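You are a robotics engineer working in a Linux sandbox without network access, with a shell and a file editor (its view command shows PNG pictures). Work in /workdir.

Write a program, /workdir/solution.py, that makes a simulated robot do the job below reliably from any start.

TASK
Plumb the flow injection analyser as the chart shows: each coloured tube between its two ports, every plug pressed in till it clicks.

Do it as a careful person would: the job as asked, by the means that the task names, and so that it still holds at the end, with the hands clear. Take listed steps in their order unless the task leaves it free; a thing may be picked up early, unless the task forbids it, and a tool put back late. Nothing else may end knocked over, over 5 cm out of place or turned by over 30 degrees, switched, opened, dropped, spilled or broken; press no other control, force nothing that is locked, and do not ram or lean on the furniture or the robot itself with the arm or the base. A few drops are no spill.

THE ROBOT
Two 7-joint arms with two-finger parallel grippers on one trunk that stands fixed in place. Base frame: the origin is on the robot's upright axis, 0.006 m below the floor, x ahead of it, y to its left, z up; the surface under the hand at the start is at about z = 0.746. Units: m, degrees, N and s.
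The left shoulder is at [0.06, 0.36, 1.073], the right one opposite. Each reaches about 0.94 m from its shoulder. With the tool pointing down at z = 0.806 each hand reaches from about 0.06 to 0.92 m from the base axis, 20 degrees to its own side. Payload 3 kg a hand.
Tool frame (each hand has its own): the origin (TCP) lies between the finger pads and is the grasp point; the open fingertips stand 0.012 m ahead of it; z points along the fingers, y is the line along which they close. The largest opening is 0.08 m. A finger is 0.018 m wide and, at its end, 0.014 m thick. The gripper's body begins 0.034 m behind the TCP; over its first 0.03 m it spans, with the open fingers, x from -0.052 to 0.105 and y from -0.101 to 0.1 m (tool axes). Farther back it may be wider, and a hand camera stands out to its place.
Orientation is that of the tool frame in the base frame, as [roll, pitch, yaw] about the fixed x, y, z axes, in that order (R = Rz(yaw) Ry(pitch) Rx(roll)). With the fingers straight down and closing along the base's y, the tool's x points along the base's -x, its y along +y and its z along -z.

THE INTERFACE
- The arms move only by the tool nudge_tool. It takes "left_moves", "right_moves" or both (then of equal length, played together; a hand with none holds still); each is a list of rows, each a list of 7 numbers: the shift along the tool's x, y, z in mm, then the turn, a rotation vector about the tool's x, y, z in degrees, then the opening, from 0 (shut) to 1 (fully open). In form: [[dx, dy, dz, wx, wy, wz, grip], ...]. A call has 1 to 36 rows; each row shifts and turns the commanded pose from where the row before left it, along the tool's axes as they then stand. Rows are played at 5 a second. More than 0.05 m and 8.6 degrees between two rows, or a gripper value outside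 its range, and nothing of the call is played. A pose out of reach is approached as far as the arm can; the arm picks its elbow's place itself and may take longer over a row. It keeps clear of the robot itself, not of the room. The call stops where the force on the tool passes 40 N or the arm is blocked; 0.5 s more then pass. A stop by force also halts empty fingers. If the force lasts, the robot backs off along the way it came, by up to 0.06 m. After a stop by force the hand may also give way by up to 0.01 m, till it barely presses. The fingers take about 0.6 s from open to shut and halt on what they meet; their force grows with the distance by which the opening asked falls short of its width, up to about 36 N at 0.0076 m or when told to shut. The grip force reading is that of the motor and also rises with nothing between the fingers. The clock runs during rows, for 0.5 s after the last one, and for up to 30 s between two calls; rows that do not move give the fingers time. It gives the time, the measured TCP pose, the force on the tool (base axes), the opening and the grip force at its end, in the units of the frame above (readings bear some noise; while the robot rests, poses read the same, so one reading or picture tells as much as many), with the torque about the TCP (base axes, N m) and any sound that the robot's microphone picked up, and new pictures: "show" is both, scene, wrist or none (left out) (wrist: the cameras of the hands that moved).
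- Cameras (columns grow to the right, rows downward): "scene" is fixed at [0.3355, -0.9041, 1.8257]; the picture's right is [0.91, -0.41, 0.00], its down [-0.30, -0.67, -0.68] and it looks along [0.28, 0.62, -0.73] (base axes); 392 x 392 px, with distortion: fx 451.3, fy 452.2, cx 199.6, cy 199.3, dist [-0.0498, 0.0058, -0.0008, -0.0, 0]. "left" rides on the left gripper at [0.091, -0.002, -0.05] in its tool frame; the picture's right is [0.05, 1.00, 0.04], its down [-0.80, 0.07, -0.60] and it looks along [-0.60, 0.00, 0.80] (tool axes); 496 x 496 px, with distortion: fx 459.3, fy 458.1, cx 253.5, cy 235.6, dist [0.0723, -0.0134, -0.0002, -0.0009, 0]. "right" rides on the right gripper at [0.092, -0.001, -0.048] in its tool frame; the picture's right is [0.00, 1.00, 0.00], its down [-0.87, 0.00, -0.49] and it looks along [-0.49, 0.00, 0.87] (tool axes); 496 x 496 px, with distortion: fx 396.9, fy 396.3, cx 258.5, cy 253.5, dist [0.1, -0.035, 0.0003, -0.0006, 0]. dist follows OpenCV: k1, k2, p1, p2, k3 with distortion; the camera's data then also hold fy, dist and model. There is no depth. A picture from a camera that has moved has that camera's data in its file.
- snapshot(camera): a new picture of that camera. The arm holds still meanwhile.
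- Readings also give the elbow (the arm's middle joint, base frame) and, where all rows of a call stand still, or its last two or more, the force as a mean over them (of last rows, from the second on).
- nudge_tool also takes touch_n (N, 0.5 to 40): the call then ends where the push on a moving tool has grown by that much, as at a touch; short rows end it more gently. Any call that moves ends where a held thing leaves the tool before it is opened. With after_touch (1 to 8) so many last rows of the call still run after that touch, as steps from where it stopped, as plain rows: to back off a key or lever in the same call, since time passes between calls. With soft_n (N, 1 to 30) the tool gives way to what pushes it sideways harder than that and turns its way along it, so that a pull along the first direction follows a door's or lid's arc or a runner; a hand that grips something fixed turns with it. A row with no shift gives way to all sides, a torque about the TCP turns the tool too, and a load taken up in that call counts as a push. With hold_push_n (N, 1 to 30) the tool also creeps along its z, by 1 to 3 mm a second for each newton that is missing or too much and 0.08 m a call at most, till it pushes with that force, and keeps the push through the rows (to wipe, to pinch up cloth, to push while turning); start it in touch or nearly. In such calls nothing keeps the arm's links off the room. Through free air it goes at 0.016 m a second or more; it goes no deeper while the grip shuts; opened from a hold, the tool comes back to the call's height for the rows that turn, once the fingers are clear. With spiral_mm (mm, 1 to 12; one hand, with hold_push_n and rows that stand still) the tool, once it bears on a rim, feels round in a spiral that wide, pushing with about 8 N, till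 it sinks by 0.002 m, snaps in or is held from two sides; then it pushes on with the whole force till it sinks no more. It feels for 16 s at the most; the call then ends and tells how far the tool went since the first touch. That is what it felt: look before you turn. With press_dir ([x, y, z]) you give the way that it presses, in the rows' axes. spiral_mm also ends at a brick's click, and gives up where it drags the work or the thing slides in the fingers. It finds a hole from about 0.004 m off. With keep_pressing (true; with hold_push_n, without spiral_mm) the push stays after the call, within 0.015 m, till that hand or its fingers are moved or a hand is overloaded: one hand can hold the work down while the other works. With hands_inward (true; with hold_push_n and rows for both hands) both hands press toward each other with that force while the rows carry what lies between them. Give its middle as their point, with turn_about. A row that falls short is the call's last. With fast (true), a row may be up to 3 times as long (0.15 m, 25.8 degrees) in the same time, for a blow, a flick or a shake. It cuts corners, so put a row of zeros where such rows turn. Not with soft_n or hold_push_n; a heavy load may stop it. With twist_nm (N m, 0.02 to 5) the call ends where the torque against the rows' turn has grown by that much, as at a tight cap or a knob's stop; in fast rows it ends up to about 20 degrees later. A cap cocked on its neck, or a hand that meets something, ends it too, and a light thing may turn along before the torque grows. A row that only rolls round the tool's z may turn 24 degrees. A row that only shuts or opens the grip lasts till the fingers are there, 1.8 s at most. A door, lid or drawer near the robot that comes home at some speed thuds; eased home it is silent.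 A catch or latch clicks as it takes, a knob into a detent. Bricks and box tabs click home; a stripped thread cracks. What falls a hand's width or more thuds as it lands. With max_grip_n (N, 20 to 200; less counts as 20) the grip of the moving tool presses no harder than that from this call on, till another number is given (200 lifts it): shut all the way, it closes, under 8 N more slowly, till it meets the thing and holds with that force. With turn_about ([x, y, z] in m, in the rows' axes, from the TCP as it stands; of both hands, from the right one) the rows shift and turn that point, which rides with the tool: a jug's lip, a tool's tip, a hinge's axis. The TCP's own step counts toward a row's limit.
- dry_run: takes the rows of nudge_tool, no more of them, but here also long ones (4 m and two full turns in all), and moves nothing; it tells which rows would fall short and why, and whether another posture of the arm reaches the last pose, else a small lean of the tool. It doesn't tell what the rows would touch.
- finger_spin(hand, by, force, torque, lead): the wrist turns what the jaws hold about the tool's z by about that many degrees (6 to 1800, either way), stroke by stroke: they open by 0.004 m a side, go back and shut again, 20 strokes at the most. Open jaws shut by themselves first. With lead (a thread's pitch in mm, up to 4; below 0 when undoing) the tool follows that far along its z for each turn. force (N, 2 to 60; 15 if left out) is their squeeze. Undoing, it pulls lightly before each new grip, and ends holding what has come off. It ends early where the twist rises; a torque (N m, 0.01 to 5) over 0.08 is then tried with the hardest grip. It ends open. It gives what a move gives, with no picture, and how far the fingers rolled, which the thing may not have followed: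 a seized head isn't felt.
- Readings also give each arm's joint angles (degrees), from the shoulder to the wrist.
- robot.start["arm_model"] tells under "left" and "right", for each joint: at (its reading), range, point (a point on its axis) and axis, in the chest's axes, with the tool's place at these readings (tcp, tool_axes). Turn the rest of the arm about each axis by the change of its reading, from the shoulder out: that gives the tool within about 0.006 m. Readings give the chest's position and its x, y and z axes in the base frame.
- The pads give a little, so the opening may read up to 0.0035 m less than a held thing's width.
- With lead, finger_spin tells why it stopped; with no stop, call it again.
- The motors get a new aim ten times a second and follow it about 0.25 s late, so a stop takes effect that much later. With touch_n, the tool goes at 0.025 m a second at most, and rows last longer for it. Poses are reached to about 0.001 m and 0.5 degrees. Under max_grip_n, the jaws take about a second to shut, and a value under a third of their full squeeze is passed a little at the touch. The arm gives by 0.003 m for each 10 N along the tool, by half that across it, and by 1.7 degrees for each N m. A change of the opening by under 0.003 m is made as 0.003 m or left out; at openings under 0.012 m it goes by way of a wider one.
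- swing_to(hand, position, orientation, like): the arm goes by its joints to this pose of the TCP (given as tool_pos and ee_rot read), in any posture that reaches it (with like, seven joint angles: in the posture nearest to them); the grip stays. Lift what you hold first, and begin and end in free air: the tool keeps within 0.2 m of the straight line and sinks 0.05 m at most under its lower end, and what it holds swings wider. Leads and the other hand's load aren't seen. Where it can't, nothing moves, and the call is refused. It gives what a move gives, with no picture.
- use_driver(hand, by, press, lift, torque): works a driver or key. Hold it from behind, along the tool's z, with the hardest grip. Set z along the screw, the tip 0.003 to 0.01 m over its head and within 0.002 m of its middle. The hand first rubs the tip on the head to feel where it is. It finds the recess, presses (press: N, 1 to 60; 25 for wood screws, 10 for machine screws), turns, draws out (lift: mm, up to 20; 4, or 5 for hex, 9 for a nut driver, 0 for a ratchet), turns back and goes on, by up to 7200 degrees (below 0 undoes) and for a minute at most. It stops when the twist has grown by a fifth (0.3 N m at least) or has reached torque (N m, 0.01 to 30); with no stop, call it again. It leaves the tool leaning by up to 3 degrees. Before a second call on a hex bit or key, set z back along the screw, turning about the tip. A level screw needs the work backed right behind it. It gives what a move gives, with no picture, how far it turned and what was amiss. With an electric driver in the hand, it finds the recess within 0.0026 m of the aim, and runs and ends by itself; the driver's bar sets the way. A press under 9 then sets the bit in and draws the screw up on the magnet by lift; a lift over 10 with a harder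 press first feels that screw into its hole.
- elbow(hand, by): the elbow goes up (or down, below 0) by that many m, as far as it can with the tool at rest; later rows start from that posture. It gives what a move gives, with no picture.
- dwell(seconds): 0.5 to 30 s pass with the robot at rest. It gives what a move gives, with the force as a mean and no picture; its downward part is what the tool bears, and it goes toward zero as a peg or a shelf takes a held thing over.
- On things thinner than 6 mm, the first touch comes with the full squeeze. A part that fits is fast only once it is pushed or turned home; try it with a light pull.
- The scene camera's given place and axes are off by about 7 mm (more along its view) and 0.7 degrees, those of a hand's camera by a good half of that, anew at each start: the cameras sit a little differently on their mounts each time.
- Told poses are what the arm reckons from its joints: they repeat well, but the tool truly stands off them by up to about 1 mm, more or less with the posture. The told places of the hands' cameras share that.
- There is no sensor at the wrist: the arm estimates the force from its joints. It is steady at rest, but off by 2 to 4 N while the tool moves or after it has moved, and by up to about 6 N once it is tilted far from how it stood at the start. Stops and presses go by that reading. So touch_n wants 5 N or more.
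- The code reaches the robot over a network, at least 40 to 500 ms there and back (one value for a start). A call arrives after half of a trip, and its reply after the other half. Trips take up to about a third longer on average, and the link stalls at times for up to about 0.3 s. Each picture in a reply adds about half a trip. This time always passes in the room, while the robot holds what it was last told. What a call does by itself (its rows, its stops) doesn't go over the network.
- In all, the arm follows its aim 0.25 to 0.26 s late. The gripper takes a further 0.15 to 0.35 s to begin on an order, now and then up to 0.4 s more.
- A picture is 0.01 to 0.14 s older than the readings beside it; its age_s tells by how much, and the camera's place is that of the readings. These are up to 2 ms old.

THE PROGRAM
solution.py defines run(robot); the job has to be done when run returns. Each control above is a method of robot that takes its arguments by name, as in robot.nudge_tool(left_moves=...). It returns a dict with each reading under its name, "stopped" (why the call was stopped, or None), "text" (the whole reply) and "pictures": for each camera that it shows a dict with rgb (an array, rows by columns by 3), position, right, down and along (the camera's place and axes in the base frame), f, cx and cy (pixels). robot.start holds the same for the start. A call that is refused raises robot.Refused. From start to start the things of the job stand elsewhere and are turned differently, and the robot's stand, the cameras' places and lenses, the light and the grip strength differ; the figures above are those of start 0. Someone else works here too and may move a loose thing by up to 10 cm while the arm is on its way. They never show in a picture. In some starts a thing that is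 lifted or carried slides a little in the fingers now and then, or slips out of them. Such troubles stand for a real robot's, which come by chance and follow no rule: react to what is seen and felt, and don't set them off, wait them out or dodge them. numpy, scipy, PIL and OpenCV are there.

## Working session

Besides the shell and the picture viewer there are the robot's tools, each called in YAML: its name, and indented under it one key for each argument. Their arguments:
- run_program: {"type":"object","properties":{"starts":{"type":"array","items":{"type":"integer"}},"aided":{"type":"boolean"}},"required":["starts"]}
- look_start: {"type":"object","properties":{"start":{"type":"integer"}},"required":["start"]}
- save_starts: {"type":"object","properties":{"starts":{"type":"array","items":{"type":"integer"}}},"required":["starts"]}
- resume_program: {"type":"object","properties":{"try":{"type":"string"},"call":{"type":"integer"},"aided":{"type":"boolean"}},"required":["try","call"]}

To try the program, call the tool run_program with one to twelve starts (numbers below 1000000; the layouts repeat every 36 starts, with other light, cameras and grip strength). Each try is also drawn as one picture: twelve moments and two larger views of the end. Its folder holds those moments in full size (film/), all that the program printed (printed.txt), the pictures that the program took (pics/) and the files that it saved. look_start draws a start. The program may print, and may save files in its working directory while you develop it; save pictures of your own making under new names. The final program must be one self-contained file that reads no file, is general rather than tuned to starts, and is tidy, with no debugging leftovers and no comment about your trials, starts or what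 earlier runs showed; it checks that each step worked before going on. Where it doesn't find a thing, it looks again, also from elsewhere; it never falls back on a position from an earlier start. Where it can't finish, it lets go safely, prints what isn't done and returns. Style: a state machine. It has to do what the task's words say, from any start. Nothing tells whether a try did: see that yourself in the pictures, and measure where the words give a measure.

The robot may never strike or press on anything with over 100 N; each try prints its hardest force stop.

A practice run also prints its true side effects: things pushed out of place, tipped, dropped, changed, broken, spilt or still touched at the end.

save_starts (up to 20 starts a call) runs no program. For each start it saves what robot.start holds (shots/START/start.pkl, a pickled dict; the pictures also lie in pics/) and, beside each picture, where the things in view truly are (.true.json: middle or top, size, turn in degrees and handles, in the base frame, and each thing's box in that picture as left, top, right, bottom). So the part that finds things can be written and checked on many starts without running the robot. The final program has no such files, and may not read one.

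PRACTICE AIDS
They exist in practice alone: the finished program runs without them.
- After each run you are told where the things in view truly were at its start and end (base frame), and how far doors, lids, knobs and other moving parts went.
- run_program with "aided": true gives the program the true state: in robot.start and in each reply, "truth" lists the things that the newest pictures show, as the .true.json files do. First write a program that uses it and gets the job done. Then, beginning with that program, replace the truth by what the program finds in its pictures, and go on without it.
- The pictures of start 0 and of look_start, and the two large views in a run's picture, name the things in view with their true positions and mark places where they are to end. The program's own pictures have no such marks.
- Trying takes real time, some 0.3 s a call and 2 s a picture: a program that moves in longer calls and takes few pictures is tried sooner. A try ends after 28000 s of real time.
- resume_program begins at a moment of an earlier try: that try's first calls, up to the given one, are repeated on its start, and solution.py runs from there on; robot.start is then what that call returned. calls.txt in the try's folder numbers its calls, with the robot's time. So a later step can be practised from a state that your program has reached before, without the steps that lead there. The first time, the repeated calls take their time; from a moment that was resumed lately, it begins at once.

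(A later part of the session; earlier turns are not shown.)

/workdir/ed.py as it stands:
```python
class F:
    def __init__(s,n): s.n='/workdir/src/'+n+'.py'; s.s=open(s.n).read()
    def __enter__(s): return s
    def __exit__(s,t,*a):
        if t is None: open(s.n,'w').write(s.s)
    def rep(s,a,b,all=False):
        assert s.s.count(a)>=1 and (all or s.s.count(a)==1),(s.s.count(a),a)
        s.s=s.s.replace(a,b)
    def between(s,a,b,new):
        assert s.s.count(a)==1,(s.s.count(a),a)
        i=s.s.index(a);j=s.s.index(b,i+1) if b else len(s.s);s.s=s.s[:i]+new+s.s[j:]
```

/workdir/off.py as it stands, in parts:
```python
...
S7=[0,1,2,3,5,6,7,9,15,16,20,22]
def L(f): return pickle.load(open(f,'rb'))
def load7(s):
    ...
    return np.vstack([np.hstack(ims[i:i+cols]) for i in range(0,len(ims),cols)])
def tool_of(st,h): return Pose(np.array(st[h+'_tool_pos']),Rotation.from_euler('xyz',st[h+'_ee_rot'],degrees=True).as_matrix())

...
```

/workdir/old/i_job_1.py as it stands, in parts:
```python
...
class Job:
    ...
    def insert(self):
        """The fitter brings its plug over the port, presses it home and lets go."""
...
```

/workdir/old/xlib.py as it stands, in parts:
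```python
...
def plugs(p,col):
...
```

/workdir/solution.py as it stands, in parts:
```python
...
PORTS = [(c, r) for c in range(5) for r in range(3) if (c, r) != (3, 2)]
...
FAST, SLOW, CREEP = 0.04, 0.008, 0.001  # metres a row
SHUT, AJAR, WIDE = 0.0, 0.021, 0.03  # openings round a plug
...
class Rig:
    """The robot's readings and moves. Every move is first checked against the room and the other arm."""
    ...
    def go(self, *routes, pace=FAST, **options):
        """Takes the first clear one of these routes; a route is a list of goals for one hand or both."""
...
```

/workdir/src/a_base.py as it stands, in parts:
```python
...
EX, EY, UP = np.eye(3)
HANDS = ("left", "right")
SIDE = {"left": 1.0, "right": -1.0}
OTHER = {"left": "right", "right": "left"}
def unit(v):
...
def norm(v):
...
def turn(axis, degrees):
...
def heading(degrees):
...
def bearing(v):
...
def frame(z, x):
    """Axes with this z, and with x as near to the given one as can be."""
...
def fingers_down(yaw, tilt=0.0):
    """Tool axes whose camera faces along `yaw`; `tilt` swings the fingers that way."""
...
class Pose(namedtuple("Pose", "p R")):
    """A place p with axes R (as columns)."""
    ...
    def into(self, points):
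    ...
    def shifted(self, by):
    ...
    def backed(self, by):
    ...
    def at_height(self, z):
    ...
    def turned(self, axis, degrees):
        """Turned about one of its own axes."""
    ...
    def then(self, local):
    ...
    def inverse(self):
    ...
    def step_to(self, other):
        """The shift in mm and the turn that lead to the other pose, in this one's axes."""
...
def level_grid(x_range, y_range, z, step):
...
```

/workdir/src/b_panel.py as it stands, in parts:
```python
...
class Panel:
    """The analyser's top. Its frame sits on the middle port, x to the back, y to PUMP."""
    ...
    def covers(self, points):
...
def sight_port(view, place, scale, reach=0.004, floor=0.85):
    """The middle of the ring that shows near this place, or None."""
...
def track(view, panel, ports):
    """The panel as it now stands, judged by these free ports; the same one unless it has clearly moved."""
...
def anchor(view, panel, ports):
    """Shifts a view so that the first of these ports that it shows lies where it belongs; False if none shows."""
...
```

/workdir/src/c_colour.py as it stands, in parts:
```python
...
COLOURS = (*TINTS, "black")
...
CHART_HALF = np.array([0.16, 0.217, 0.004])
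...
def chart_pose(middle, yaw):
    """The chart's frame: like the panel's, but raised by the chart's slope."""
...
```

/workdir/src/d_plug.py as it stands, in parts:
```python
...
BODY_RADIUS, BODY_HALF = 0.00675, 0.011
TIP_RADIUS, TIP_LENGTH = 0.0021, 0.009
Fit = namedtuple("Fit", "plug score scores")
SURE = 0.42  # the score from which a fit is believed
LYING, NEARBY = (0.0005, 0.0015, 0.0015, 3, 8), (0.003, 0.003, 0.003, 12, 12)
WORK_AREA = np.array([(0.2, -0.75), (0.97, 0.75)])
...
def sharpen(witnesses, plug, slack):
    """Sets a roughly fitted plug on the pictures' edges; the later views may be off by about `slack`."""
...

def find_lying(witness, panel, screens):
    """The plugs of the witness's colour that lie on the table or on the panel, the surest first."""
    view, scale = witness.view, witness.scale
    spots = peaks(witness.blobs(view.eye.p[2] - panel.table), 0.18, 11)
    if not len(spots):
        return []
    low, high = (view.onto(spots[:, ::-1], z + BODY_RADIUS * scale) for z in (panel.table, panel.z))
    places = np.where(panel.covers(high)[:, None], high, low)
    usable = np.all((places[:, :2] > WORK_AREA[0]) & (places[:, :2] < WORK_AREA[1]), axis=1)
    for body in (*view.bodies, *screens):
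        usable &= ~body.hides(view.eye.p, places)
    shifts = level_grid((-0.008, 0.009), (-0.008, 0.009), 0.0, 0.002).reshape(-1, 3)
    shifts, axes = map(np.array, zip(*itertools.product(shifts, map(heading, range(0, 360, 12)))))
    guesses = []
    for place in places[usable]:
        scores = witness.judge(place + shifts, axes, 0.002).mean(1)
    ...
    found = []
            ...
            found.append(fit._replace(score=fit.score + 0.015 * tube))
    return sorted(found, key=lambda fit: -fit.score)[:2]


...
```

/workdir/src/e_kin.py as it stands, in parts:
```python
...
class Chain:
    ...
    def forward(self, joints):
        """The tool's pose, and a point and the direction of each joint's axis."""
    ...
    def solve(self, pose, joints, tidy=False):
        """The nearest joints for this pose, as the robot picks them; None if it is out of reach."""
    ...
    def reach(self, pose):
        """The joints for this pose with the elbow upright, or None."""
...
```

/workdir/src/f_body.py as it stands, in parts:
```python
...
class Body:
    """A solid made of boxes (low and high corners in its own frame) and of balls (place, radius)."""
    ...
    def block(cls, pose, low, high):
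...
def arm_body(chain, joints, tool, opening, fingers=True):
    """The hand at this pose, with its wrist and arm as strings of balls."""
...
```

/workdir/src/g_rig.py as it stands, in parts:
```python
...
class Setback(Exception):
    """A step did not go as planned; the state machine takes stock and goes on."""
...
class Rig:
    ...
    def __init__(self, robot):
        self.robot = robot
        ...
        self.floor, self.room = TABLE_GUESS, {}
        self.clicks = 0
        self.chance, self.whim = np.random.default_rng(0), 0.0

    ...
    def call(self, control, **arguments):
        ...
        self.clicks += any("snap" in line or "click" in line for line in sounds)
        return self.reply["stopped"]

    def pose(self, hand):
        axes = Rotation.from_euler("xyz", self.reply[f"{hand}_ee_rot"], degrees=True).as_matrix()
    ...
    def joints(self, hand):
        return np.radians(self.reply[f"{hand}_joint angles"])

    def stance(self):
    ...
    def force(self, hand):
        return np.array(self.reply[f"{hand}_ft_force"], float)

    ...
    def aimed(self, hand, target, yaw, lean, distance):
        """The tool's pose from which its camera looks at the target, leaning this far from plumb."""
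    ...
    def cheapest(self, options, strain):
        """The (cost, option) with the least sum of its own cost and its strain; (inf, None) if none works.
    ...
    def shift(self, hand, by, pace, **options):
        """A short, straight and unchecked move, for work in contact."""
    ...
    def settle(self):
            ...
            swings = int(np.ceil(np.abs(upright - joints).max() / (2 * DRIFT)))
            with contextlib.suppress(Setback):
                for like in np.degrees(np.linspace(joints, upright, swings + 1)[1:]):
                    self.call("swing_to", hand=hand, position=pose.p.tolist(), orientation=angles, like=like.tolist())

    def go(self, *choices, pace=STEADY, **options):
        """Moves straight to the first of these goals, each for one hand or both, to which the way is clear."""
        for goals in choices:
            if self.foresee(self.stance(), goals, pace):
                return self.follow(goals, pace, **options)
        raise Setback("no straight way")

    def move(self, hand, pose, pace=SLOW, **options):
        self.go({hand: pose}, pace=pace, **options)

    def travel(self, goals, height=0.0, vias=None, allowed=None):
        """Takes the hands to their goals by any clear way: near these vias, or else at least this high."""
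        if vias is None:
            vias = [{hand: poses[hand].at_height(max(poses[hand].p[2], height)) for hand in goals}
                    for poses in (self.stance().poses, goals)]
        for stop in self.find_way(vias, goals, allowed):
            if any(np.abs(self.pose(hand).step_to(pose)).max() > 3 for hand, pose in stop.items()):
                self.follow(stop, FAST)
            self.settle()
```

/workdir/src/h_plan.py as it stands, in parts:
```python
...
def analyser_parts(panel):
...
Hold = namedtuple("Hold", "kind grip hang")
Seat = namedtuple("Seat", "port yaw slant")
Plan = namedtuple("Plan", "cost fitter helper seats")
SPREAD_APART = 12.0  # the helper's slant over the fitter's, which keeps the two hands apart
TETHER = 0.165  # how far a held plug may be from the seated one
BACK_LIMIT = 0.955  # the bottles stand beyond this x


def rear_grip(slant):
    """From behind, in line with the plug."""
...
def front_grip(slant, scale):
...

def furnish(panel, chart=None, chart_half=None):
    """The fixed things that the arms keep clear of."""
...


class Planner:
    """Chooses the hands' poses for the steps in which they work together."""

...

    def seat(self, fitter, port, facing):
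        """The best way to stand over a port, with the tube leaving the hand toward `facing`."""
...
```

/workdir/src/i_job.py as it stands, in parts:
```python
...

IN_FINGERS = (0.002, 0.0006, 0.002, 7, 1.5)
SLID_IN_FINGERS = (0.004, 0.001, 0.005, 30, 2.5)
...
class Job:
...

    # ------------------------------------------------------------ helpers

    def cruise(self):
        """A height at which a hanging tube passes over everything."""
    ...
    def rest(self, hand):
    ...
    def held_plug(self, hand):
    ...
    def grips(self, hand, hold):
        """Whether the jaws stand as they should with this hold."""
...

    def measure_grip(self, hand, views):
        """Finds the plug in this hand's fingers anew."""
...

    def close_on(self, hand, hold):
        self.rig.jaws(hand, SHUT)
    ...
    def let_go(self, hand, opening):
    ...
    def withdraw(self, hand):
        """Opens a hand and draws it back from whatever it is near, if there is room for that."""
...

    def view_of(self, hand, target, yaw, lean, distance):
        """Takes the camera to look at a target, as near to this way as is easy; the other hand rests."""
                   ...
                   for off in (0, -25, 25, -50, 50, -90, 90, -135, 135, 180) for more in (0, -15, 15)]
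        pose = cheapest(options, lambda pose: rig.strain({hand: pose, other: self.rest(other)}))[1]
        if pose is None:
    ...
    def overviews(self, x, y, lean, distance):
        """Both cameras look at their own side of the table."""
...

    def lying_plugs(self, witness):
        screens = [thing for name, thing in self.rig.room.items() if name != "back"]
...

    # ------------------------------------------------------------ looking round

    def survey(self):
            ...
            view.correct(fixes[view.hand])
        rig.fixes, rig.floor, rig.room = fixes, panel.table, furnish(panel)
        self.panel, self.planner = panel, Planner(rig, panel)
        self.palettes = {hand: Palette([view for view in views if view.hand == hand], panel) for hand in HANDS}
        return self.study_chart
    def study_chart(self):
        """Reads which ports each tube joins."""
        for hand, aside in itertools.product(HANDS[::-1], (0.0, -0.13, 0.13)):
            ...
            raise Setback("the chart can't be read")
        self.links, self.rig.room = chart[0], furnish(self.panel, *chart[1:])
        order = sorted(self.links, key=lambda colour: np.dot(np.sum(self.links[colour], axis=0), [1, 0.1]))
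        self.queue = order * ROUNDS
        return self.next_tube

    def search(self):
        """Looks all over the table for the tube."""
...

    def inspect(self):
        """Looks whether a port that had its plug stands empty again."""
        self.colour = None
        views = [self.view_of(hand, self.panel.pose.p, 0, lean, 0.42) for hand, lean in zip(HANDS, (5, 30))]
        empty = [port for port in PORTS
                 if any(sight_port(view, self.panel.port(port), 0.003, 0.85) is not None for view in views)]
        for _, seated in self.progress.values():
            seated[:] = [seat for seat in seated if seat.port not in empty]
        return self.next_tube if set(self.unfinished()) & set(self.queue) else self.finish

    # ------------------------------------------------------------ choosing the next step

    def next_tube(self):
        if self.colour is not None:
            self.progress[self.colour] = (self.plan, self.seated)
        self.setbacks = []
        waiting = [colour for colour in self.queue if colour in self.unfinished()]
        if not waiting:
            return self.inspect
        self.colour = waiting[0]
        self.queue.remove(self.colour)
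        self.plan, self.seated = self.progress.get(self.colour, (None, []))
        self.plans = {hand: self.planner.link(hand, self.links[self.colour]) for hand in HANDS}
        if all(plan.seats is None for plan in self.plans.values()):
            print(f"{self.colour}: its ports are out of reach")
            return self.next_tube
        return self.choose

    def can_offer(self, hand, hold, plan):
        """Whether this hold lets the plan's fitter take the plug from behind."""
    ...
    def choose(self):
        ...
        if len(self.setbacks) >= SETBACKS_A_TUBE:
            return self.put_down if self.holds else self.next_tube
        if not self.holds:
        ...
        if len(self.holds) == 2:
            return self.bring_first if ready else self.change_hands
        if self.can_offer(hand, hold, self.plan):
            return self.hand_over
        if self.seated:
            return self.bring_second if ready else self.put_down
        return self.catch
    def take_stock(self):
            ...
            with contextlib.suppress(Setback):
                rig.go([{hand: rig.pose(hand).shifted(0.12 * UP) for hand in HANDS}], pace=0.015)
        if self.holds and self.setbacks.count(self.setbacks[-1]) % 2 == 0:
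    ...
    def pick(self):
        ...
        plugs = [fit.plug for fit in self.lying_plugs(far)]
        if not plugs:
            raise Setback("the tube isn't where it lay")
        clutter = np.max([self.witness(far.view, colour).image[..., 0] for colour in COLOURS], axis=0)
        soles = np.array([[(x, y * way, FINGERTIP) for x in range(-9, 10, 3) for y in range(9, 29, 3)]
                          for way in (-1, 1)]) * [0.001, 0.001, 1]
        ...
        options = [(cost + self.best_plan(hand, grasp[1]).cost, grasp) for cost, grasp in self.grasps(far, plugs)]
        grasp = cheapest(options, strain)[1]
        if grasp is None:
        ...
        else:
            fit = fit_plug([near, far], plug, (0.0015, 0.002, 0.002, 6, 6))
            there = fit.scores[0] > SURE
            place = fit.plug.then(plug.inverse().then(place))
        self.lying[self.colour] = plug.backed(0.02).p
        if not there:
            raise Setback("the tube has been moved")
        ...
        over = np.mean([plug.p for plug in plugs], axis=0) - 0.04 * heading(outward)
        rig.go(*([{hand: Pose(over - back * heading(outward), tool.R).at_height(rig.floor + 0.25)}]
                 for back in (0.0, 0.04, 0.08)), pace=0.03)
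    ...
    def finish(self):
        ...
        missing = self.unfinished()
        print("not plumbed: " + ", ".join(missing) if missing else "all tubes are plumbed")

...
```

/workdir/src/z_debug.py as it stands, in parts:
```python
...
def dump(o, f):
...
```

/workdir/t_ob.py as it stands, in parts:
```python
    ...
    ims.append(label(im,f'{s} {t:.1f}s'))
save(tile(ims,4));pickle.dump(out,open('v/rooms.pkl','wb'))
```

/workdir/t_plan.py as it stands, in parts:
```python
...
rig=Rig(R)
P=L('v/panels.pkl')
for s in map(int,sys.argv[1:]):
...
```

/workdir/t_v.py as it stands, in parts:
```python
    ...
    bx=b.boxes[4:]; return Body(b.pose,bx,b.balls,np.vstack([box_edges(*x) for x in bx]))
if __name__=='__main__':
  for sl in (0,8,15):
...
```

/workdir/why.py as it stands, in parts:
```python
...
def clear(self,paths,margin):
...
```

View /workdir/v/a.png

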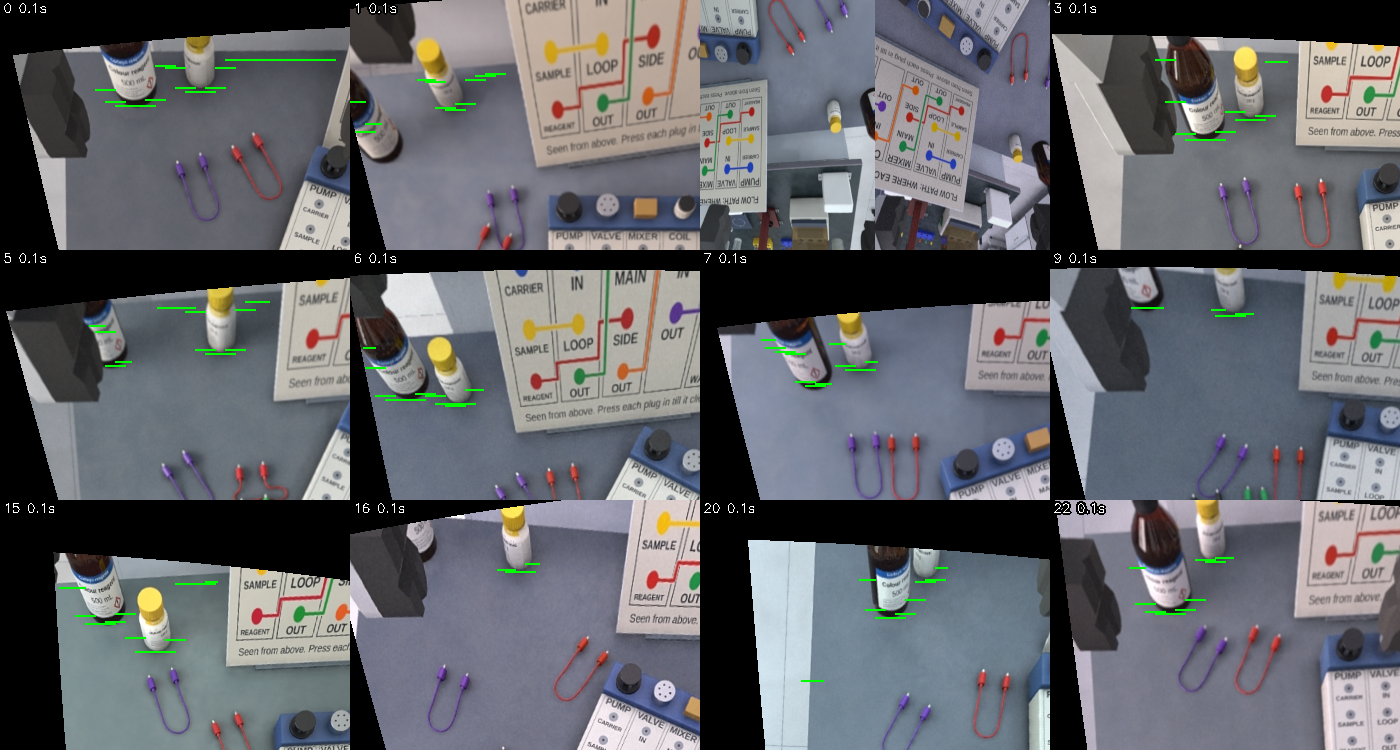

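```bash
cd /workdir && python - <<'E'
from ed import F
with F('h_plan') as f:
    f.rep('''TETHER = 0.165  # how far a held plug may be from the seated one
BACK_LIMIT = 0.955  # the bottles stand beyond this x
''','''TETHER = 0.15  # how far apart a tube's plugs may be carried
''')
    f.between('def furnish(','class Planner','')
    f.between('    def seat(self',None,'''    def seat(self, fitter, port, facing, coming=None):
        """The best way to stand over a port, with the tube leaving the hand toward `facing`.

        A turn from the yaw `coming` twists the tube, so it costs too.
        """
        options = []
        for off in range(-90, 91, 15):
            yaw = self.rig.chains[fitter].yaw(self.seated(port, facing + off))
            cost = (off / 45) ** 2 + (0.0 if coming is None else abs(yaw - coming) / 150)
            options += [(cost + abs(slant) / 6, Seat(port, yaw, slant)) for slant in (0, 8, -8, 14, -14, 20, -20)]
        return self.rig.cheapest(options, lambda seat: self.rig.strain(
            {fitter: self.seated(port, seat.yaw).then(rear_grip(seat.slant))}))

    def blindness(self, fitter, pressing, watching):
        """The cost of a helper's camera that misses the port, or looks along the same line as the fitter's."""
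        chains = self.rig.chains
        own, other = pressing.then(chains[fitter].camera), watching.then(chains[OTHER[fitter]].camera)
        port = pressing.p - 0.02 * UP
        in_line = np.cos(np.radians(bearing(own.p - port) - bearing(other.p - port))) ** 6
        seen = other.into([port, port + 0.04 * UP])
        return 1.5 * in_line + 10 * max(0.0, np.abs(seen[:, :2] / seen[:, 2:]).max() - 0.42)

    def meeting(self, fitter, helper_grip, slant, port=None, pressing=None):
        """The best (plug, helper) poses for a handover: in the clearing, or beside the tube's first port.

        With `pressing`, the helper also waits and watches there while the fitter stands at that pose.
        """
        helper, side = OTHER[fitter], SIDE[fitter]
        options = []
        for off, tilt, roll in itertools.product((0, -20, 20, -40), (58, 48, 68), (20, 0, 35)):
            yaw = side * (90 + off)
            place = self.clearing if port is None else self.panel.port(port) - 0.1 * heading(yaw) + 0.125 * UP
            plug = Pose(place, fingers_down(yaw, -tilt - slant))
            waiting = plug.turned(UP, -side * roll).then(helper_grip)
            cost = abs(off) / 40 + abs(tilt - 58) / 20 + abs(roll - 20) / 40
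            options.append((cost + (self.blindness(fitter, pressing, waiting) if pressing else 0.0), (plug, waiting)))

        def strain(option):
            plug, waiting = option
            cost = self.rig.strain({fitter: plug.then(rear_grip(slant)), helper: waiting}, fingers=False)
            if pressing and cost < np.inf:
                cost += max(self.rig.strain({fitter: pressing.shifted(UP * lift), helper: waiting})
                            for lift in (0.01, 0.07, 0.13))
            return cost

        return self.rig.cheapest(options, strain)

    def lookout(self, fitter, pressing):
        """The best pose from which the free helper watches the fitter press."""
        rig, helper = self.rig, OTHER[fitter]
        options = []
        for off, lean, distance in itertools.product(range(-60, 21, 20), (76, 66, 56), (0.21, 0.25, 0.3, 0.36)):
            pose = rig.aimed(helper, pressing.p + 0.04 * UP, SIDE[fitter] * (90 + off), lean, distance)
            cost = abs(off + 20) / 80 + (76 - lean) / 15 + 15 * (distance - 0.21)
            options.append((cost + self.blindness(fitter, pressing, pose), pose))
        return rig.cheapest(options, lambda pose: max(
            rig.strain({fitter: pressing.shifted([0, -0.012 * SIDE[fitter], lift]), helper: pose})
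            for lift in (0.02, 0.11)))

    def link(self, fitter, ports):
        """The best plan for this hand to fit a tube between these ports."""
        best, side = Plan(np.inf, fitter, OTHER[fitter], None), SIDE[fitter]
        for one, two in (ports, ports[::-1]):
            places = np.array([self.panel.port(one), self.panel.port(two)])
            if norm(places[:, :2] - self.rig.chains[fitter].points[0, :2]).max() > 0.86:
                continue
            cost_one, first = self.seat(fitter, one, -75 * side)
            cost_two, second = self.seat(fitter, two, bearing(places[0] - places[1]), 90 * side)
            if cost_one + cost_two < best.cost:
                grip = front_grip(max(second.slant, 0) + SPREAD_APART, self.panel.scale)
                pressing = self.seated(one, first.yaw).then(rear_grip(first.slant))
                cost = cost_one + cost_two + self.meeting(fitter, grip, second.slant, one, pressing)[0]
                best = min(best, best._replace(cost=cost, seats=(first, second)), key=lambda plan: plan.cost)
        return best


''')
with F('g_rig') as f:
    f.rep('''        self.clicks = 0
''','''        self.clicks = self.pops = 0
''')
    f.rep('''        return self.reply["stopped"]

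    def pose''','''        self.pops += any("pop" in line for line in sounds)
        return self.reply["stopped"]

    def pose''')
with F('i_job') as f:
    f.between('IN_FINGERS = (0.002','    # ------------------------------------------------------------ helpers','''IN_FINGERS = ((0.002, 0.0006, 0.002, 7, 1.5), (0.004, 0.001, 0.005, 30, 2.5))  # as gripped, and if it has slid
ON_TABLE = ((0.0015, 0.002, 0.002, 6, 6), (0.007, 0.004, 0.004, 25, 8))  # lying flat, and if it is propped up
HOVER = 0.012  # the tip's height over the port while it is looked at
SETBACKS_A_TUBE, ROUNDS, TRIES_A_PORT = 8, 4, 4
TIME_LIMIT = 6000.0  # seconds, after which no further tube is begun
LIGHT_PUSH, FULL_PUSH = 11.0, 31.0  # newtons
OUTWARD_GIVE = 0.29  # an arm that is pushed up also gives away from its shoulder, by this share


class Job:
    """The state machine. Each state is a method that gives the next one."""

    def __init__(self, robot):
        self.rig = Rig(robot)
        self.panel = self.planner = None
        self.palettes, self.links, self.lying, self.decoys = {}, {}, {}, []
        self.queue, self.progress = [], {}
        self.colour, self.plans, self.plan = None, {}, None
        self.holds, self.seated, self.seat = {}, [], None
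        self.setbacks, self.misses = [], 0

    def run(self):
        state = self.survey
        while state is not None:
            state = self.step(state)

    def step(self, state):
        pops = self.rig.pops
        self.rig.whim = 2.0 * self.setbacks.count(state.__name__)
        try:
            following = state()
        except Setback as setback:
            print(f"{self.colour or 'analyser'}, {state.__name__}: {setback}")
            self.setbacks.append(state.__name__)
            following = self.take_stock
        if self.rig.pops > pops and len(self.seated) == 1 and state != self.draw_back:
            self.seated.clear()
            following = self.take_stock
        return following if following is None or len(self.setbacks) < 2 * SETBACKS_A_TUBE else self.finish

''')
    f.between('    def measure_grip','    def close_on','''    def measure_grip(self, hand, views, slack=0.0007):
        """Finds the plug in this hand's fingers anew."""
        fit = locate([self.witness(view) for view in views], self.held_plug(hand), IN_FINGERS, slack)
        if fit.score < 0.3 or not self.grips(hand, self.holds[hand]):
            raise Setback("the plug doesn't show in the fingers")
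        self.holds[hand] = self.holds[hand]._replace(grip=fit.plug.inverse().then(self.rig.pose(hand)))

''')
    f.between('            with contextlib.suppress(Setback):\n                rig.go(*([{hand: pose.backed(back)','    def view_of','''            with contextlib.suppress(Setback):
                rig.go(*({hand: pose.backed(back).shifted([0, aside * SIDE[hand], up])} for back, aside, up in
                         ((0.08, 0, 0), (0.05, 0.03, 0), (0, 0, 0.08), (0.03, 0, 0), (0, 0.06, 0.03))))

    def carry(self, goals, vias=None):
        """Travels with a tube that is fast at both ends, neither pulling it taut nor winding it round the fingers."""
        rig, plan = self.rig, self.plan

        def excess(poses):
            ends = [poses[hand].then(hold.grip.inverse()).p for hand, hold in self.holds.items()]
            ends += [self.planner.seated(port, 0).p for port in self.seated]
            wound = 0.0
            if plan.fitter in self.holds and self.holds[plan.fitter].kind == "rear":
                x, y, _ = max(poses[plan.fitter].into(ends), key=norm)
                wound = x - 0.3 * abs(y) - 0.015
            return np.array([norm(ends[0] - ends[-1]) - TETHER, wound])

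        now = rig.stance().poses
        most = np.max([(0.0, 0.0), excess(now), excess({**now, **goals})], axis=0) + 0.006
        rig.travel(goals, vias=vias, allowed=lambda poses: all(excess(poses) < most))

''')
    f.rep('= cheapest(options, lambda pose: rig.strain({hand: pose, other','= rig.cheapest(options, lambda pose: rig.strain({hand: pose, other')
    f.between('    def lying_plugs','    # ------------------------------------------------------------ looking round','''    def lying_plugs(self, witness, decoys=()):
        screens = [thing for name, thing in self.rig.room.items() if name not in (*HANDS, "housing")]
        return find_lying(witness, self.panel, screens, decoys)

    def note_lying(self, views):
        """Notes where the tubes that are still to be fitted lie in these views."""
        for colour in self.unfinished():
            found = max((self.lying_plugs(self.witness(view, colour), self.decoys) for view in views),
                        key=lambda fits: sum(fit.score - SURE for fit in fits))
            if found:
                self.lying[colour] = np.mean([fit.plug.backed(0.02).p for fit in found], axis=0)

    def unfinished(self):
        return [colour for colour in COLOURS if len(self.progress.get(colour, ())) < 2]

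    def free_ports(self):
        return [port for port in PORTS if not any(port in seated for seated in self.progress.values())]

    def set_panel(self, panel):
        self.panel, self.planner, self.rig.floor = panel, Planner(self.rig, panel), panel.table
        self.rig.room.update(analyser_parts(panel))

    def follow_panel(self, view):
        """The analyser is light and may slide, so its place is taken anew from this view."""
        self.set_panel(track(view, self.panel, self.free_ports()))

''')
    f.rep('''        rig.fixes, rig.floor, rig.room = fixes, panel.table, furnish(panel)
        self.panel, self.planner = panel, Planner(rig, panel)
''','''        rig.fixes = fixes
        self.set_panel(panel)
''')
    f.between('        self.links, self.rig.room = chart[0]','    def search','''        links, pose, half = chart
        room = self.rig.room
        room["chart"] = Body.block(pose, -half - 0.01, half + 0.01)
        known = [thing for name, thing in room.items() if name not in HANDS]
        room.update({view.hand: find_standing(view, self.panel.table, known)
                     for view in self.overviews(0.98, 0.43, 38, 0.7)})
        self.links = links
        self.queue = ROUNDS * sorted(links, key=lambda colour: np.dot(np.sum(links[colour], axis=0), [1, 0.1]))
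        return self.next_tube

''')
    f.rep('"""Reads which ports each tube joins."""','"""Reads which ports each tube joins, and sees what stands beside the chart."""')
    f.between('    def inspect','    def can_offer','''    def inspect(self):
        """Looks whether a port that had its plug stands empty again."""
        self.colour, self.seated = None, []
        for hand, (yaw, lean) in itertools.product(HANDS, ((0, 35), (-80, 15))):
            view = self.view_of(hand, self.panel.pose.out([0, 0.05 * SIDE[hand], 0]), yaw * SIDE[hand], lean, 0.38)
            for seated in self.progress.values():
                seated[:] = [port for port in seated
                             if sight_port(view, self.panel.port(port), self.panel.scale, 0.008, 0.88) is None]
        return self.next_tube if self.waiting() else self.finish

    # ------------------------------------------------------------ choosing the next step

    def waiting(self):
        return [colour for colour in self.queue if colour in self.unfinished() and self.rig.reply["time"] < TIME_LIMIT]

    def next_tube(self):
        self.setbacks, self.decoys, self.plan = [], [], None
        if not self.waiting():
            return self.inspect
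        self.colour = self.waiting()[0]
        self.queue.remove(self.colour)
        self.seated = self.progress.setdefault(self.colour, [])
        self.plans = {hand: self.planner.link(hand, self.links[self.colour]) for hand in HANDS}
        if all(plan.seats is None for plan in self.plans.values()):
            print(f"{self.colour}: its ports are out of reach")
            return self.next_tube
        return self.choose

''')
    f.rep('''                rig.go([{hand: rig.pose(hand).shifted(0.12 * UP) for hand in HANDS}], pace=0.015)''',
          '''                rig.go({hand: rig.pose(hand).shifted(0.12 * UP) for hand in HANDS})''')
    f.rep('grasp = cheapest(options, strain)[1]','grasp = rig.cheapest(options, strain)[1]')
    f.rep('''        if not plugs:
            raise Setback("the tube isn't where it lay")''','''        if not plugs:
            self.decoys = [*self.decoys[-2:], place]
            raise Setback("the tube isn't where it seemed to lie")
        self.lying[self.colour] = plugs[0].backed(0.02).p''')
    f.rep('''            fit = fit_plug([near, far], plug, (0.0015, 0.002, 0.002, 6, 6))
''','''            fit = locate([near, far], plug, ON_TABLE, 0.0007)
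''')
    f.rep('''        self.lying[self.colour] = plug.backed(0.02).p
        if not there''','''        if not there''')
    f.between('        rig.go(*([{hand: Pose(over - back',None,'''        rig.travel({hand: Pose(over, tool.R).at_height(rig.floor + 0.25)})
        return self.choose

    # ------------------------------------------------------------ from hand to hand

    def catch(self):
        """The free hand takes the hanging plug by its front; a tube that has kept a bend is turned to suit."""
        rig = self.rig
        (holder, hold), = self.holds.items()
        catcher, side = OTHER[holder], SIDE[holder]
        toward_camera = hold.kind != "rear" and hold.grip.R[2, 0] < 0
        R = fingers_down(50 * side, -20) if toward_camera else fingers_down(-90 * side, -5)
        top = Pose(self.planner.clearing + 0.09 * UP, R)
        under = top.out([0.04 if toward_camera else -0.03, 0, 0]) - hold.hang * UP
        slant = SPREAD_APART + (max(self.plan.seats[int(hold.kind == "rear")].slant, 0)
                                if catcher == self.plan.helper else 0)
        grip = front_grip(slant, self.panel.scale)
        aside, ready = (Pose(under, fingers_down(yaw * side)).then(grip) for yaw in (80, 50))
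        rig.asked[catcher] = 0.04
        rig.travel({holder: top, catcher: aside.backed(0.13)}, self.cruise() - 0.08)
        witnesses = [self.witness(rig.look(catcher))]
        rig.travel({catcher: ready.backed(0.12)})
        witnesses.insert(0, self.witness(rig.look(catcher)))
        fit = find_hanging(witnesses, top.p)
        if fit is None:
            raise Setback("no plug hangs from the hand")
        options = []
        for spin, roll in itertools.product((0, -35, 35, -70, 70, -110, 110, 180), range(-180, 180, 15)):
            motion = Pose(top.p, turn(UP, spin)).then(Pose(-top.p, np.eye(3)))
            plug = motion.then(fit.plug)
            plug = Pose(plug.p, frame(plug.R[:, 2], -ready.R[:, 2])).turned(UP, roll)
            for skew in (0, -12, 12):
                tool = plug.turned(EX, skew).then(grip)
                cost = abs(spin) / 50 + abs(skew) / 30 + norm(ready.step_to(tool)[3:]) / 40 + 2 * max(0, -tool.R[2, 2])
                options.append((cost, (plug, skew, {holder: motion.then(top), catcher: tool})))
        best = rig.cheapest(options, lambda option: rig.strain(option[2]))[1]
        if best is None:
            raise Setback("the hanging plug can't be reached")
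        plug, skew, poses = best
        rig.travel({**poses, catcher: poses[catcher].backed(0.1)})
        far = rig.look(catcher)
        rig.move(catcher, poses[catcher].backed(0.04), STEADY)
        fit = fit_plug([self.witness(rig.look(catcher)), self.witness(far)], plug, SWUNG, 4)
        if fit.scores[0] < SURE:
            raise Setback("the hanging plug has swung away")
        rig.move(catcher, fit.plug.turned(EX, skew).then(grip))
        self.close_on(catcher, Hold("front", grip, 0.205))
        return self.choose

    def side_by_side(self, holder, wanted):
        """Stops that bring the hand that caught the lower plug round to these poses, shifted into the clearing."""
        rig, catcher = self.rig, OTHER[holder]
        low = self.planner.clearing - 0.11 * UP + 0.05 * SIDE[holder] * EY
        goals = {hand: pose.shifted(low - wanted[holder].p) for hand, pose in wanted.items()}
        if rig.pose(catcher).p[2] > rig.pose(holder).p[2] - 0.08:
            return [rig.stance().poses, goals]
        halfway = {hand: rig.chains[hand].way(rig.pose(hand), pose, 0.5)[0] for hand, pose in goals.items()}
        aside = 0.12 * unit((wanted[catcher].p - wanted[holder].p) * [1, 1, 0]) - 0.06 * UP
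        halfway[catcher] = Pose(halfway[holder].p + aside, halfway[catcher].R)
        return [halfway, goals]

    def change_hands(self):
        """The hand that caught the lower plug lifts it, and the first hand lets its end down."""
        rig = self.rig
        holder, catcher = self.holds
        side = SIDE[holder]
        wanted = {holder: Pose(np.zeros(3), rig.pose(holder).R),
                  catcher: Pose(np.array([0.0, -0.12 * side, 0.06]), fingers_down(75 * side, 60))}
        options = [(abs(spin) / 40, self.side_by_side(holder, {**wanted, holder: wanted[holder].turned(UP, spin)}))
                   for spin in range(-120, 121, 30)]
        stops = rig.cheapest(options, lambda stops: rig.strain(stops[-1], 0.04))[1]
        if stops is None:
            raise Setback("the hands can't stand side by side")
        self.carry(stops[-1], stops[:-1])
        self.let_go(holder, 0.04)
        rig.travel({holder: rig.pose(holder).shifted([0, 0.09 * side, 0.07]),
                    catcher: rig.pose(catcher).at_height(self.cruise())})
        return self.choose

    def hand_over(self):
        """The helper offers its plug, and the fitter takes it from behind."""
        rig, plan = self.rig, self.plan
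        fitter, helper = plan.fitter, plan.helper
        slant = plan.seats[len(self.seated)].slant
        meeting = self.planner.meeting(fitter, self.holds[helper].grip, slant, *self.seated)[1]
        if meeting is None:
            raise Setback("the hands can't meet")
        plug, offering = meeting
        grip = rear_grip(slant)
        rig.asked[fitter] = WIDE
        goals = {fitter: plug.then(grip).backed(0.13), helper: offering}
        if self.seated:
            self.carry(goals)
        else:
            rig.travel(goals, self.cruise())
        views = []
        for back, pace in ((0.028, STEADY), (0.0, SLOW)):
            views.insert(0, rig.look(fitter))
            self.measure_grip(helper, views)
            held = self.held_plug(helper)
            tool = Pose(held.p, frame(held.R[:, 2], plug.R[:, 0])).then(grip)
            *aside, behind = tool.into(rig.pose(fitter).p)
            if norm(aside) > -0.15 * behind:
                rig.move(fitter, tool.backed(-0.8 * behind), pace)
            rig.move(fitter, tool.backed(back), pace)
        self.close_on(fitter, Hold("rear", grip, 0.18))
        self.let_go(helper, WIDE)
        rig.move(helper, rig.pose(helper).backed(0.03).shifted(0.03 * held.R[:, 2]), STEADY)
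        return self.choose

    # ------------------------------------------------------------ at the ports

    def pressing(self, seat):
        """The fitter's pose when the plug, as it lies in the fingers, is home."""
        return self.planner.seated(seat.port, seat.yaw).then(self.holds[self.plan.fitter].grip)

    def over_port(self, height):
        """The fitter's pose that holds its plug upright with the tip this high over its port."""
        return self.pressing(self.seat).shifted((height + TIP_LENGTH * self.panel.scale) * UP)

    def tip_to_port(self):
        tip = self.held_plug(self.plan.fitter).backed(-(BODY_HALF + TIP_LENGTH) * self.panel.scale)
        return self.panel.port(self.seat.port) - tip.p

    def take_seat(self, helping):
        """Fixes how the fitter stands over its next port; gives what `helping` finds for the helper then."""
        rig, fitter, planned = self.rig, self.plan.fitter, self.plan.seats[len(self.seated)]
        found = {}

        def strain(seat):
            cost = rig.strain({fitter: self.pressing(seat)})
            if cost < np.inf:
                more, found[seat] = helping(self.pressing(seat))
                cost += max(more - 1.0, 0.0)
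            return cost

        options = [(abs(off) / 40, planned._replace(yaw=planned.yaw + off)) for off in range(-60, 61, 15)]
        self.seat = rig.cheapest(options, strain)[1]
        if self.seat is None:
            raise Setback("the port can't be reached with this grip")
        return found[self.seat]

    def come_down(self, helper_pose):
        """From high over the port, both hands go down to where the port now is."""
        rig, plan = self.rig, self.plan
        was = self.panel.port(self.seat.port)
        self.follow_panel(rig.look(plan.fitter))
        moved = self.panel.port(self.seat.port) - was
        if norm(moved) > 0.015:
            return self.choose
        self.carry({plan.fitter: self.over_port(0.05), plan.helper: helper_pose.shifted(moved + 0.038 * UP)})
        rig.go({plan.fitter: self.over_port(HOVER), plan.helper: helper_pose.shifted(moved)}, pace=SLOW)
        return self.line_up

    def bring_first(self):
        """Both hands carry the tube to its first port."""
        plan = self.plan
        first, second = plan.seats
        _, waiting = self.take_seat(functools.partial(
            self.planner.meeting, plan.fitter, self.holds[plan.helper].grip, second.slant, first.port))
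        high = {plan.fitter: self.over_port(HOVER + 0.12), plan.helper: waiting.shifted(0.12 * UP)}
        self.carry(high, self.side_by_side(plan.fitter, high))
        return self.come_down(waiting)

    def bring_second(self):
        """The fitter carries the free plug round the seated one to its port, and the helper goes to watch."""
        rig, plan = self.rig, self.plan
        watching = self.take_seat(functools.partial(self.planner.lookout, plan.fitter))
        first, second = self.panel.port(self.seated[0]), self.panel.port(self.seat.port)
        rise = np.sqrt(max(TETHER ** 2 - norm(second - first) ** 2, 0))
        high = self.over_port(np.clip(rise, 0.05, 0.11))
        aside = watching.shifted([0, -0.08 * SIDE[plan.fitter], 0.06])
        chain, start = rig.chains[plan.fitter], rig.pose(plan.fitter)
        parts = np.linspace(0, 1, int(abs(chain.yaw(high) - chain.yaw(start)) / 80) + 3)[1:-1]
        orbit = [Pose(first - 0.04 * heading(chain.yaw(pose)) + 0.14 * UP, pose.R)
                 for pose in chain.way(start, high, parts)]
        self.carry({plan.fitter: high, plan.helper: aside}, [{plan.fitter: pose, plan.helper: aside} for pose in orbit])
        return self.come_down(watching)

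    def line_up(self):
        """Both cameras see the plug and the ports together; the plug is set upright at its port's mouth."""
        rig, plan = self.rig, self.plan
        views = [rig.look(plan.fitter), rig.look(plan.helper)]
        for view in views[::-1]:
            self.follow_panel(view)
        place = self.panel.port(self.seat.port)
        ports = sorted(self.free_ports(), key=lambda port: norm(self.panel.port(port) - place))
        anchored = [anchor(view, self.panel, ports) for view in views]
        self.measure_grip(plan.fitter, views, 0.0003 if all(anchored) else 0.0007)
        rig.move(plan.fitter, self.over_port(0.006), 0.003)
        for gain in (0.7, 0.5, 0.4, 0.4, 0.3):
            rig.shift(plan.fitter, self.tip_to_port() * [gain, gain, 0] - CREEP * UP, SLOW)
        return self.press

    def press(self):
        """Presses straight down till the plug clicks, or gives up if its tip stands on the rim."""
        rig, hand = self.rig, self.plan.fitter
        clicks = rig.clicks
        if self.misses >= 2:
            rig.shift(hand, -0.005 * UP, CREEP, touch_n=6)
            down = -UP @ rig.pose(hand).R
            rig.play({hand: [np.zeros(6)] * 3}, hold_push_n=9, spiral_mm=self.misses, press_dir=down.tolist())
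        start = aim = rig.pose(hand).p
        inward = unit((rig.chains[hand].points[0] - start) * [1, 1, 0])
        for _ in range(20):
            entered = self.tip_to_port()[2] > 0.0012
            if rig.clicks > clicks or rig.force(hand)[2] > (FULL_PUSH if entered else LIGHT_PUSH + 3 * self.misses):
                break
            give = rig.pose(hand).p[2] - aim[2]
            step = 0.001 if give < 0.001 else 0.0025
            ahead = start + inward * OUTWARD_GIVE * (give + 0.5 * step) * (give >= 0.001)
            ahead[2] = aim[2] - step
            aim = rig.pose(hand).p if rig.shift(hand, ahead - aim, 0.0013) else ahead
        rig.shift(hand, np.append(start[:2], rig.pose(hand).p[2]) - aim, 0.003)
        return self.release if rig.clicks > clicks else self.draw_back

    def draw_back(self):
        """No click came: the plug is lifted off its port for another try."""
        rig, hand = self.rig, self.plan.fitter
        rig.shift(hand, 0.025 * UP, 0.003)
        self.misses = (self.misses + 1) % TRIES_A_PORT
        if not self.misses:
            raise Setback("the plug doesn't go in")
        rig.move(hand, self.over_port(HOVER))
        return self.line_up

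    def release(self):
        rig, hand = self.rig, self.plan.fitter
        self.seated.append(self.seat.port)
        self.misses = 0
        self.let_go(hand, AJAR)
        rig.shift(hand, 0.024 * UP, SLOW)
        rig.go(*({hand: rig.pose(hand).shifted(lift * UP)} for lift in (0.11, 0.07, 0.03, 0.0)))
        return self.choose

    # ------------------------------------------------------------ going back a step, and the end

    def unplug(self):
        """The tube's other end is loose, so the seated plug is drawn out to begin anew with it in hand."""
        self.plan = self.plan or min(self.plans.values(), key=lambda plan: plan.cost)
        rig, hand, port = self.rig, self.plan.fitter, self.seated[0]
        witness = self.witness(self.view_of(hand, self.panel.port(port), 0, 5, 0.3))
        self.follow_panel(witness.view)
        yaws = range(0, 360, 15)
        rays = np.array([[radius * heading(yaw) + (0.03 + radius) * UP for radius in (0.012, 0.016, 0.02)]
                         for yaw in yaws])
        tube = witness.view.sample(self.panel.port(port) + rays, witness.image)[..., 0].mean(1)
        seat = min((self.planner.seat(hand, port, yaws[tube.argmax()] + way) for way in (0, 180)),
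                   key=lambda pair: pair[0])[1]
        if seat is None:
            raise Setback("the seated plug can't be reached")
        grip = rear_grip(seat.slant)
        tool = self.planner.seated(port, seat.yaw).then(grip)
        rig.asked[hand] = 0.026
        rig.travel({hand: tool.shifted(0.1 * UP)}, rig.floor + 0.2)
        rig.move(hand, tool.shifted(0.02 * UP))
        rig.shift(hand, tool.p - rig.pose(hand).p, 0.002, touch_n=12)
        if self.setbacks.count("unplug") > 1:
            self.seated.clear()
        self.close_on(hand, Hold("rear", grip, 0.18))
        self.seated.clear()
        rig.shift(hand, 0.03 * UP, 0.003)
        rig.move(hand, tool.shifted(0.12 * UP), STEADY)
        return self.choose

    def put_down(self):
        """Lays the held end down: on a free part of the table, or close by if the other end is seated."""
        rig = self.rig
        if len(self.holds) == 2:
            return self.change_hands
        hand, = self.holds
        if self.seated:
            with contextlib.suppress(Setback):
                rig.go(*({hand: rig.pose(hand).at_height(self.panel.z + height)} for height in (0.05, 0.07, 0.1)),
                       pace=SLOW)
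        else:
            taken = np.array([*self.lying.values(), *map(self.panel.port, PORTS)])
            spots = level_grid((0.42, 0.68), (0.2, 0.45), rig.floor + 0.04, 0.04).reshape(-1, 3) * [1, SIDE[hand], 1]
            spot = Pose(spots[cdist(spots, taken).min(1).argmax()], fingers_down(-90 * SIDE[hand]))
            along = 0.08 * SIDE[hand] * EY
            rig.travel({hand: spot.shifted(0.23 * UP - along), OTHER[hand]: self.rest(OTHER[hand])}, self.cruise())
            rig.move(hand, spot.shifted(along), STEADY)
            self.lying[self.colour] = spot.p - 0.035 * UP
        self.withdraw(hand)
        return self.choose

    def finish(self):
        """Lets go, takes the hands clear and tells what is left undone."""
        rig = self.rig
        with contextlib.suppress(Setback):
            if len(self.holds) == 2:
                self.withdraw(self.plan.helper)
            if self.holds:
                self.put_down()
        for hand in HANDS:
            with contextlib.suppress(Setback):
                self.withdraw(hand)
        with contextlib.suppress(Setback):
            rig.travel({hand: self.rest(hand) for hand in HANDS}, rig.floor + 0.25)
        missing = self.unfinished()
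        print("not plumbed: " + ", ".join(missing) if missing else "all tubes are plumbed")


def run(robot):
    Job(robot).run()
''')
with F('d_plug') as f:
    f.rep('LYING, NEARBY = (0.0005, 0.0015, 0.0015, 3, 8), (0.003, 0.003, 0.003, 12, 12)',
          'LYING, NEARBY, SWUNG = (0.0005, 0.0015, 0.0015, 3, 8), (0.003, 0.003, 0.003, 15, 15), (0.005, 0.005, 0.004, 8, 8)')
    f.rep('''def find_lying(witness, panel, screens):
    """The plugs of the witness's colour that lie on the table or on the panel, the surest first."""''','''def locate(witnesses, guess, spreads, slack):
    """Fits a plug closely round a guess; if that fits badly, farther round it."""
    fit = fit_plug(witnesses, guess, spreads[0])
    if fit.score < 0.6:
        fit = max(fit, fit_plug(witnesses, guess, spreads[1], 4), key=lambda other: other.score + 0.08 * (other is fit))
    return fit._replace(plug=sharpen(witnesses, fit.plug, slack))


def find_lying(witness, panel, screens, decoys):
    """The plugs of the witness's colour that lie on the table or on the panel, the surest first.

    Places behind the screens and near the decoys are passed over.
    """''')
    f.rep('''    for body in (*view.bodies, *screens):''','''    usable &= cdist(places, np.reshape(decoys, (-1, 3))).min(1, initial=1.0) > 0.05
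    for body in (*view.bodies, *screens):''')
    f.rep('''    return sorted(found, key=lambda fit: -fit.score)[:2]
''','''    found.sort(key=lambda fit: -fit.score)
    return [fit for fit in found if norm(fit.plug.p - found[0].plug.p) < 0.23 and fit.score > found[0].score - 0.3][:2]
''')
E
cat > fake.py <<'E'
# kinematic stand-in: fake.py starts... [slip=p] [v]
from off import *
import json,collections,builtins,traceback
ARG=dict(a.split('=') for a in sys.argv[1:] if '=' in a); SLIP=float(ARG.get('slip',0)); VERB='v' in sys.argv
PAN=L('v/panels.pkl');ROOMS=L('v/rooms.pkl');LAY=L('v/lay.pkl')
LINKS={'blue':((0,0),(1,0)),'yellow':((0,1),(1,1)),'red':((0,2),(2,1)),'green':((1,2),(2,0)),'orange':((2,2),(3,0)),'purple':((3,1),(4,0)),'black':((4,1),(4,2))}
class Fake:
    class Refused(Exception): pass
    def __init__(s,n):
        s.start=L(f'shots/{n}/start.pkl');r=Rig(s);s.ch=r.chains;s.q={h:r.joints(h) for h in HANDS};s.P={h:r.pose(h) for h in HANDS};s.w=dict.fromkeys(HANDS,.08);s.t=0;s.n=collections.Counter()
    def reply(s,text=''):
        d=dict(stopped=None,text=text,time=s.t)
        for h in HANDS: d.update({h+'_tool_pos':s.P[h].p,h+'_ee_rot':Rotation.from_matrix(s.P[h].R).as_euler('xyz',degrees=True),h+'_joint angles':np.degrees(s.q[h]),h+'_width':s.w[h],h+'_ft_force':[0,0,0]})
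        return d
    def dwell(s,seconds): s.t+=seconds;return s.reply()
    def swing_to(s,hand,position,orientation,like):
        q=s.ch[hand].solve(s.P[hand],np.radians(like))
        if q is None: s.n['badswing']+=1;raise s.Refused('swing')
        dev=norm(s.ch[hand].forward((q+s.q[hand])/2)[0].p-s.P[hand].p);s.n['dev']=max(s.n['dev'],round(dev*1000))
        s.q[hand]=q;s.t+=2;s.n['swing']+=1;return s.reply()
    def nudge_tool(s,**k):
        s.n['call']+=1;s.t+=.8
        for h in HANDS:
            for r in np.array(k.get(h+'_moves',[])):
                if norm(r[:3])>50 or norm(r[3:6])>8.6: raise s.Refused('row too long')
                P=s.P[h].then(Pose(r[:3]/1000,Rotation.from_rotvec(r[3:6],degrees=True).as_matrix()));q=s.ch[h].solve(P,s.q[h])
                if q is None: return s.reply()
                s.P[h],s.q[h],s.w[h]=P,q,max(r[6]*.08,.012)
        s.t+=.2*max(len(k.get(h+'_moves',[])) for h in HANDS)
        return s.reply('heard: snap' if G['state']=='press' and G['job'].tip_to_port()[2]>.007 else '')
G={};rng=np.random.default_rng(int(ARG.get('seed',0)))
class Dummy:
    def __init__(s,hand=None): s.hand=hand;s.view=s;s.image=np.zeros((2,2,4))
    def correct(s,*a): pass
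    def sample(s,p,im=None): return np.zeros(p.shape[:2]) if im.ndim==2 else np.ones((*p.shape[:2],4))
def look(s,h): s.robot.t+=.6;s.robot.n['pic']+=1;return Dummy(h)
Rig.look=look
def Witness(v,p,c,k): d=Dummy(v.hand);d.colour=c;return d
Palette=lambda *a:0;find_panel=lambda *a:G['panel'];calibrate=lambda v,p:(p,{h:np.zeros(6) for h in HANDS},0)
read_chart=lambda *a:(LINKS,*G['chart']);track=lambda v,p,*a:p;anchor=lambda *a:True;sight_port=lambda *a:None
find_standing=lambda v,*a:Body(Pose(np.zeros(3),np.eye(3)),G['bott']*(1 if v.hand=='left' else 9),edges=G['bott']*(1 if v.hand=='left' else 9))
find_lying=lambda w,*a:[Fit(p,1,[1]) for p in G['plugs'][w.colour]]
trace_tube=lambda w,p,l:[Pose(p.backed(.022+.005*i).p-UP*min(.005,.0007*i),frame(p.R[:,2],UP)) for i in range(12)]
def noisy(p,mm,deg): return Pose(p.out(rng.normal(size=3)*mm/1000),p.R@Rotation.from_rotvec(rng.normal(size=3)*deg,degrees=True).as_matrix())
locate=lambda w,g,sp,sl:Fit(noisy(g,np.array([.7,.2,.7])*(sp is IN_FINGERS),np.array([.5,float(ARG.get('lean',3)),0])*(sp is IN_FINGERS)),1,[1])
fit_plug=lambda w,g,*a:Fit(noisy(g,1,[2,2,0]),1,[1])
def find_hanging(w,top):
    j=G['job'];(h,hold),=j.holds.items();b=G['bent'];tc=hold.kind!='rear' and hold.grip.R[2,0]<0
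    p=j.rig.pose(h).out([.04 if tc else -.03,0,0])-hold.hang*UP;d=heading(rng.uniform(0,360));tilt=[rng.uniform(5,15),rng.uniform(25,65),rng.uniform(50,130)][min(b,2)]
    ax=-UP*np.cos(np.radians(tilt))+d*np.sin(np.radians(tilt))
    return Fit(Pose(p+rng.normal(size=3)*tilt/5000*[1,1,0]+UP*tilt**2/200000,frame(ax,EX)),1,[1])
Job.grips=lambda s,h,hold:h!=G.get('slipped')
def drop(j,at):
    for _ in range(99):
        c=at+rng.normal(size=3)*.03;ps=[Pose(c+.04*heading(a),frame(heading(a+rng.normal()*40),UP)).at_height(j.panel.table+.0065) for a in rng.uniform(0,360,2)]
        if not j.panel.covers([p.p for p in ps]).any(): break
    G['plugs'][j.colour]=[p.at_height(j.panel.z+.0065) if j.panel.covers(p.p) else p for p in ps]
AB=dict(search='se',pick='PK',catch='CA',change_hands='CH',hand_over='HO',bring_first='B1',bring_second='B2',release='OK',unplug='UN',put_down='PD')
def print(t):
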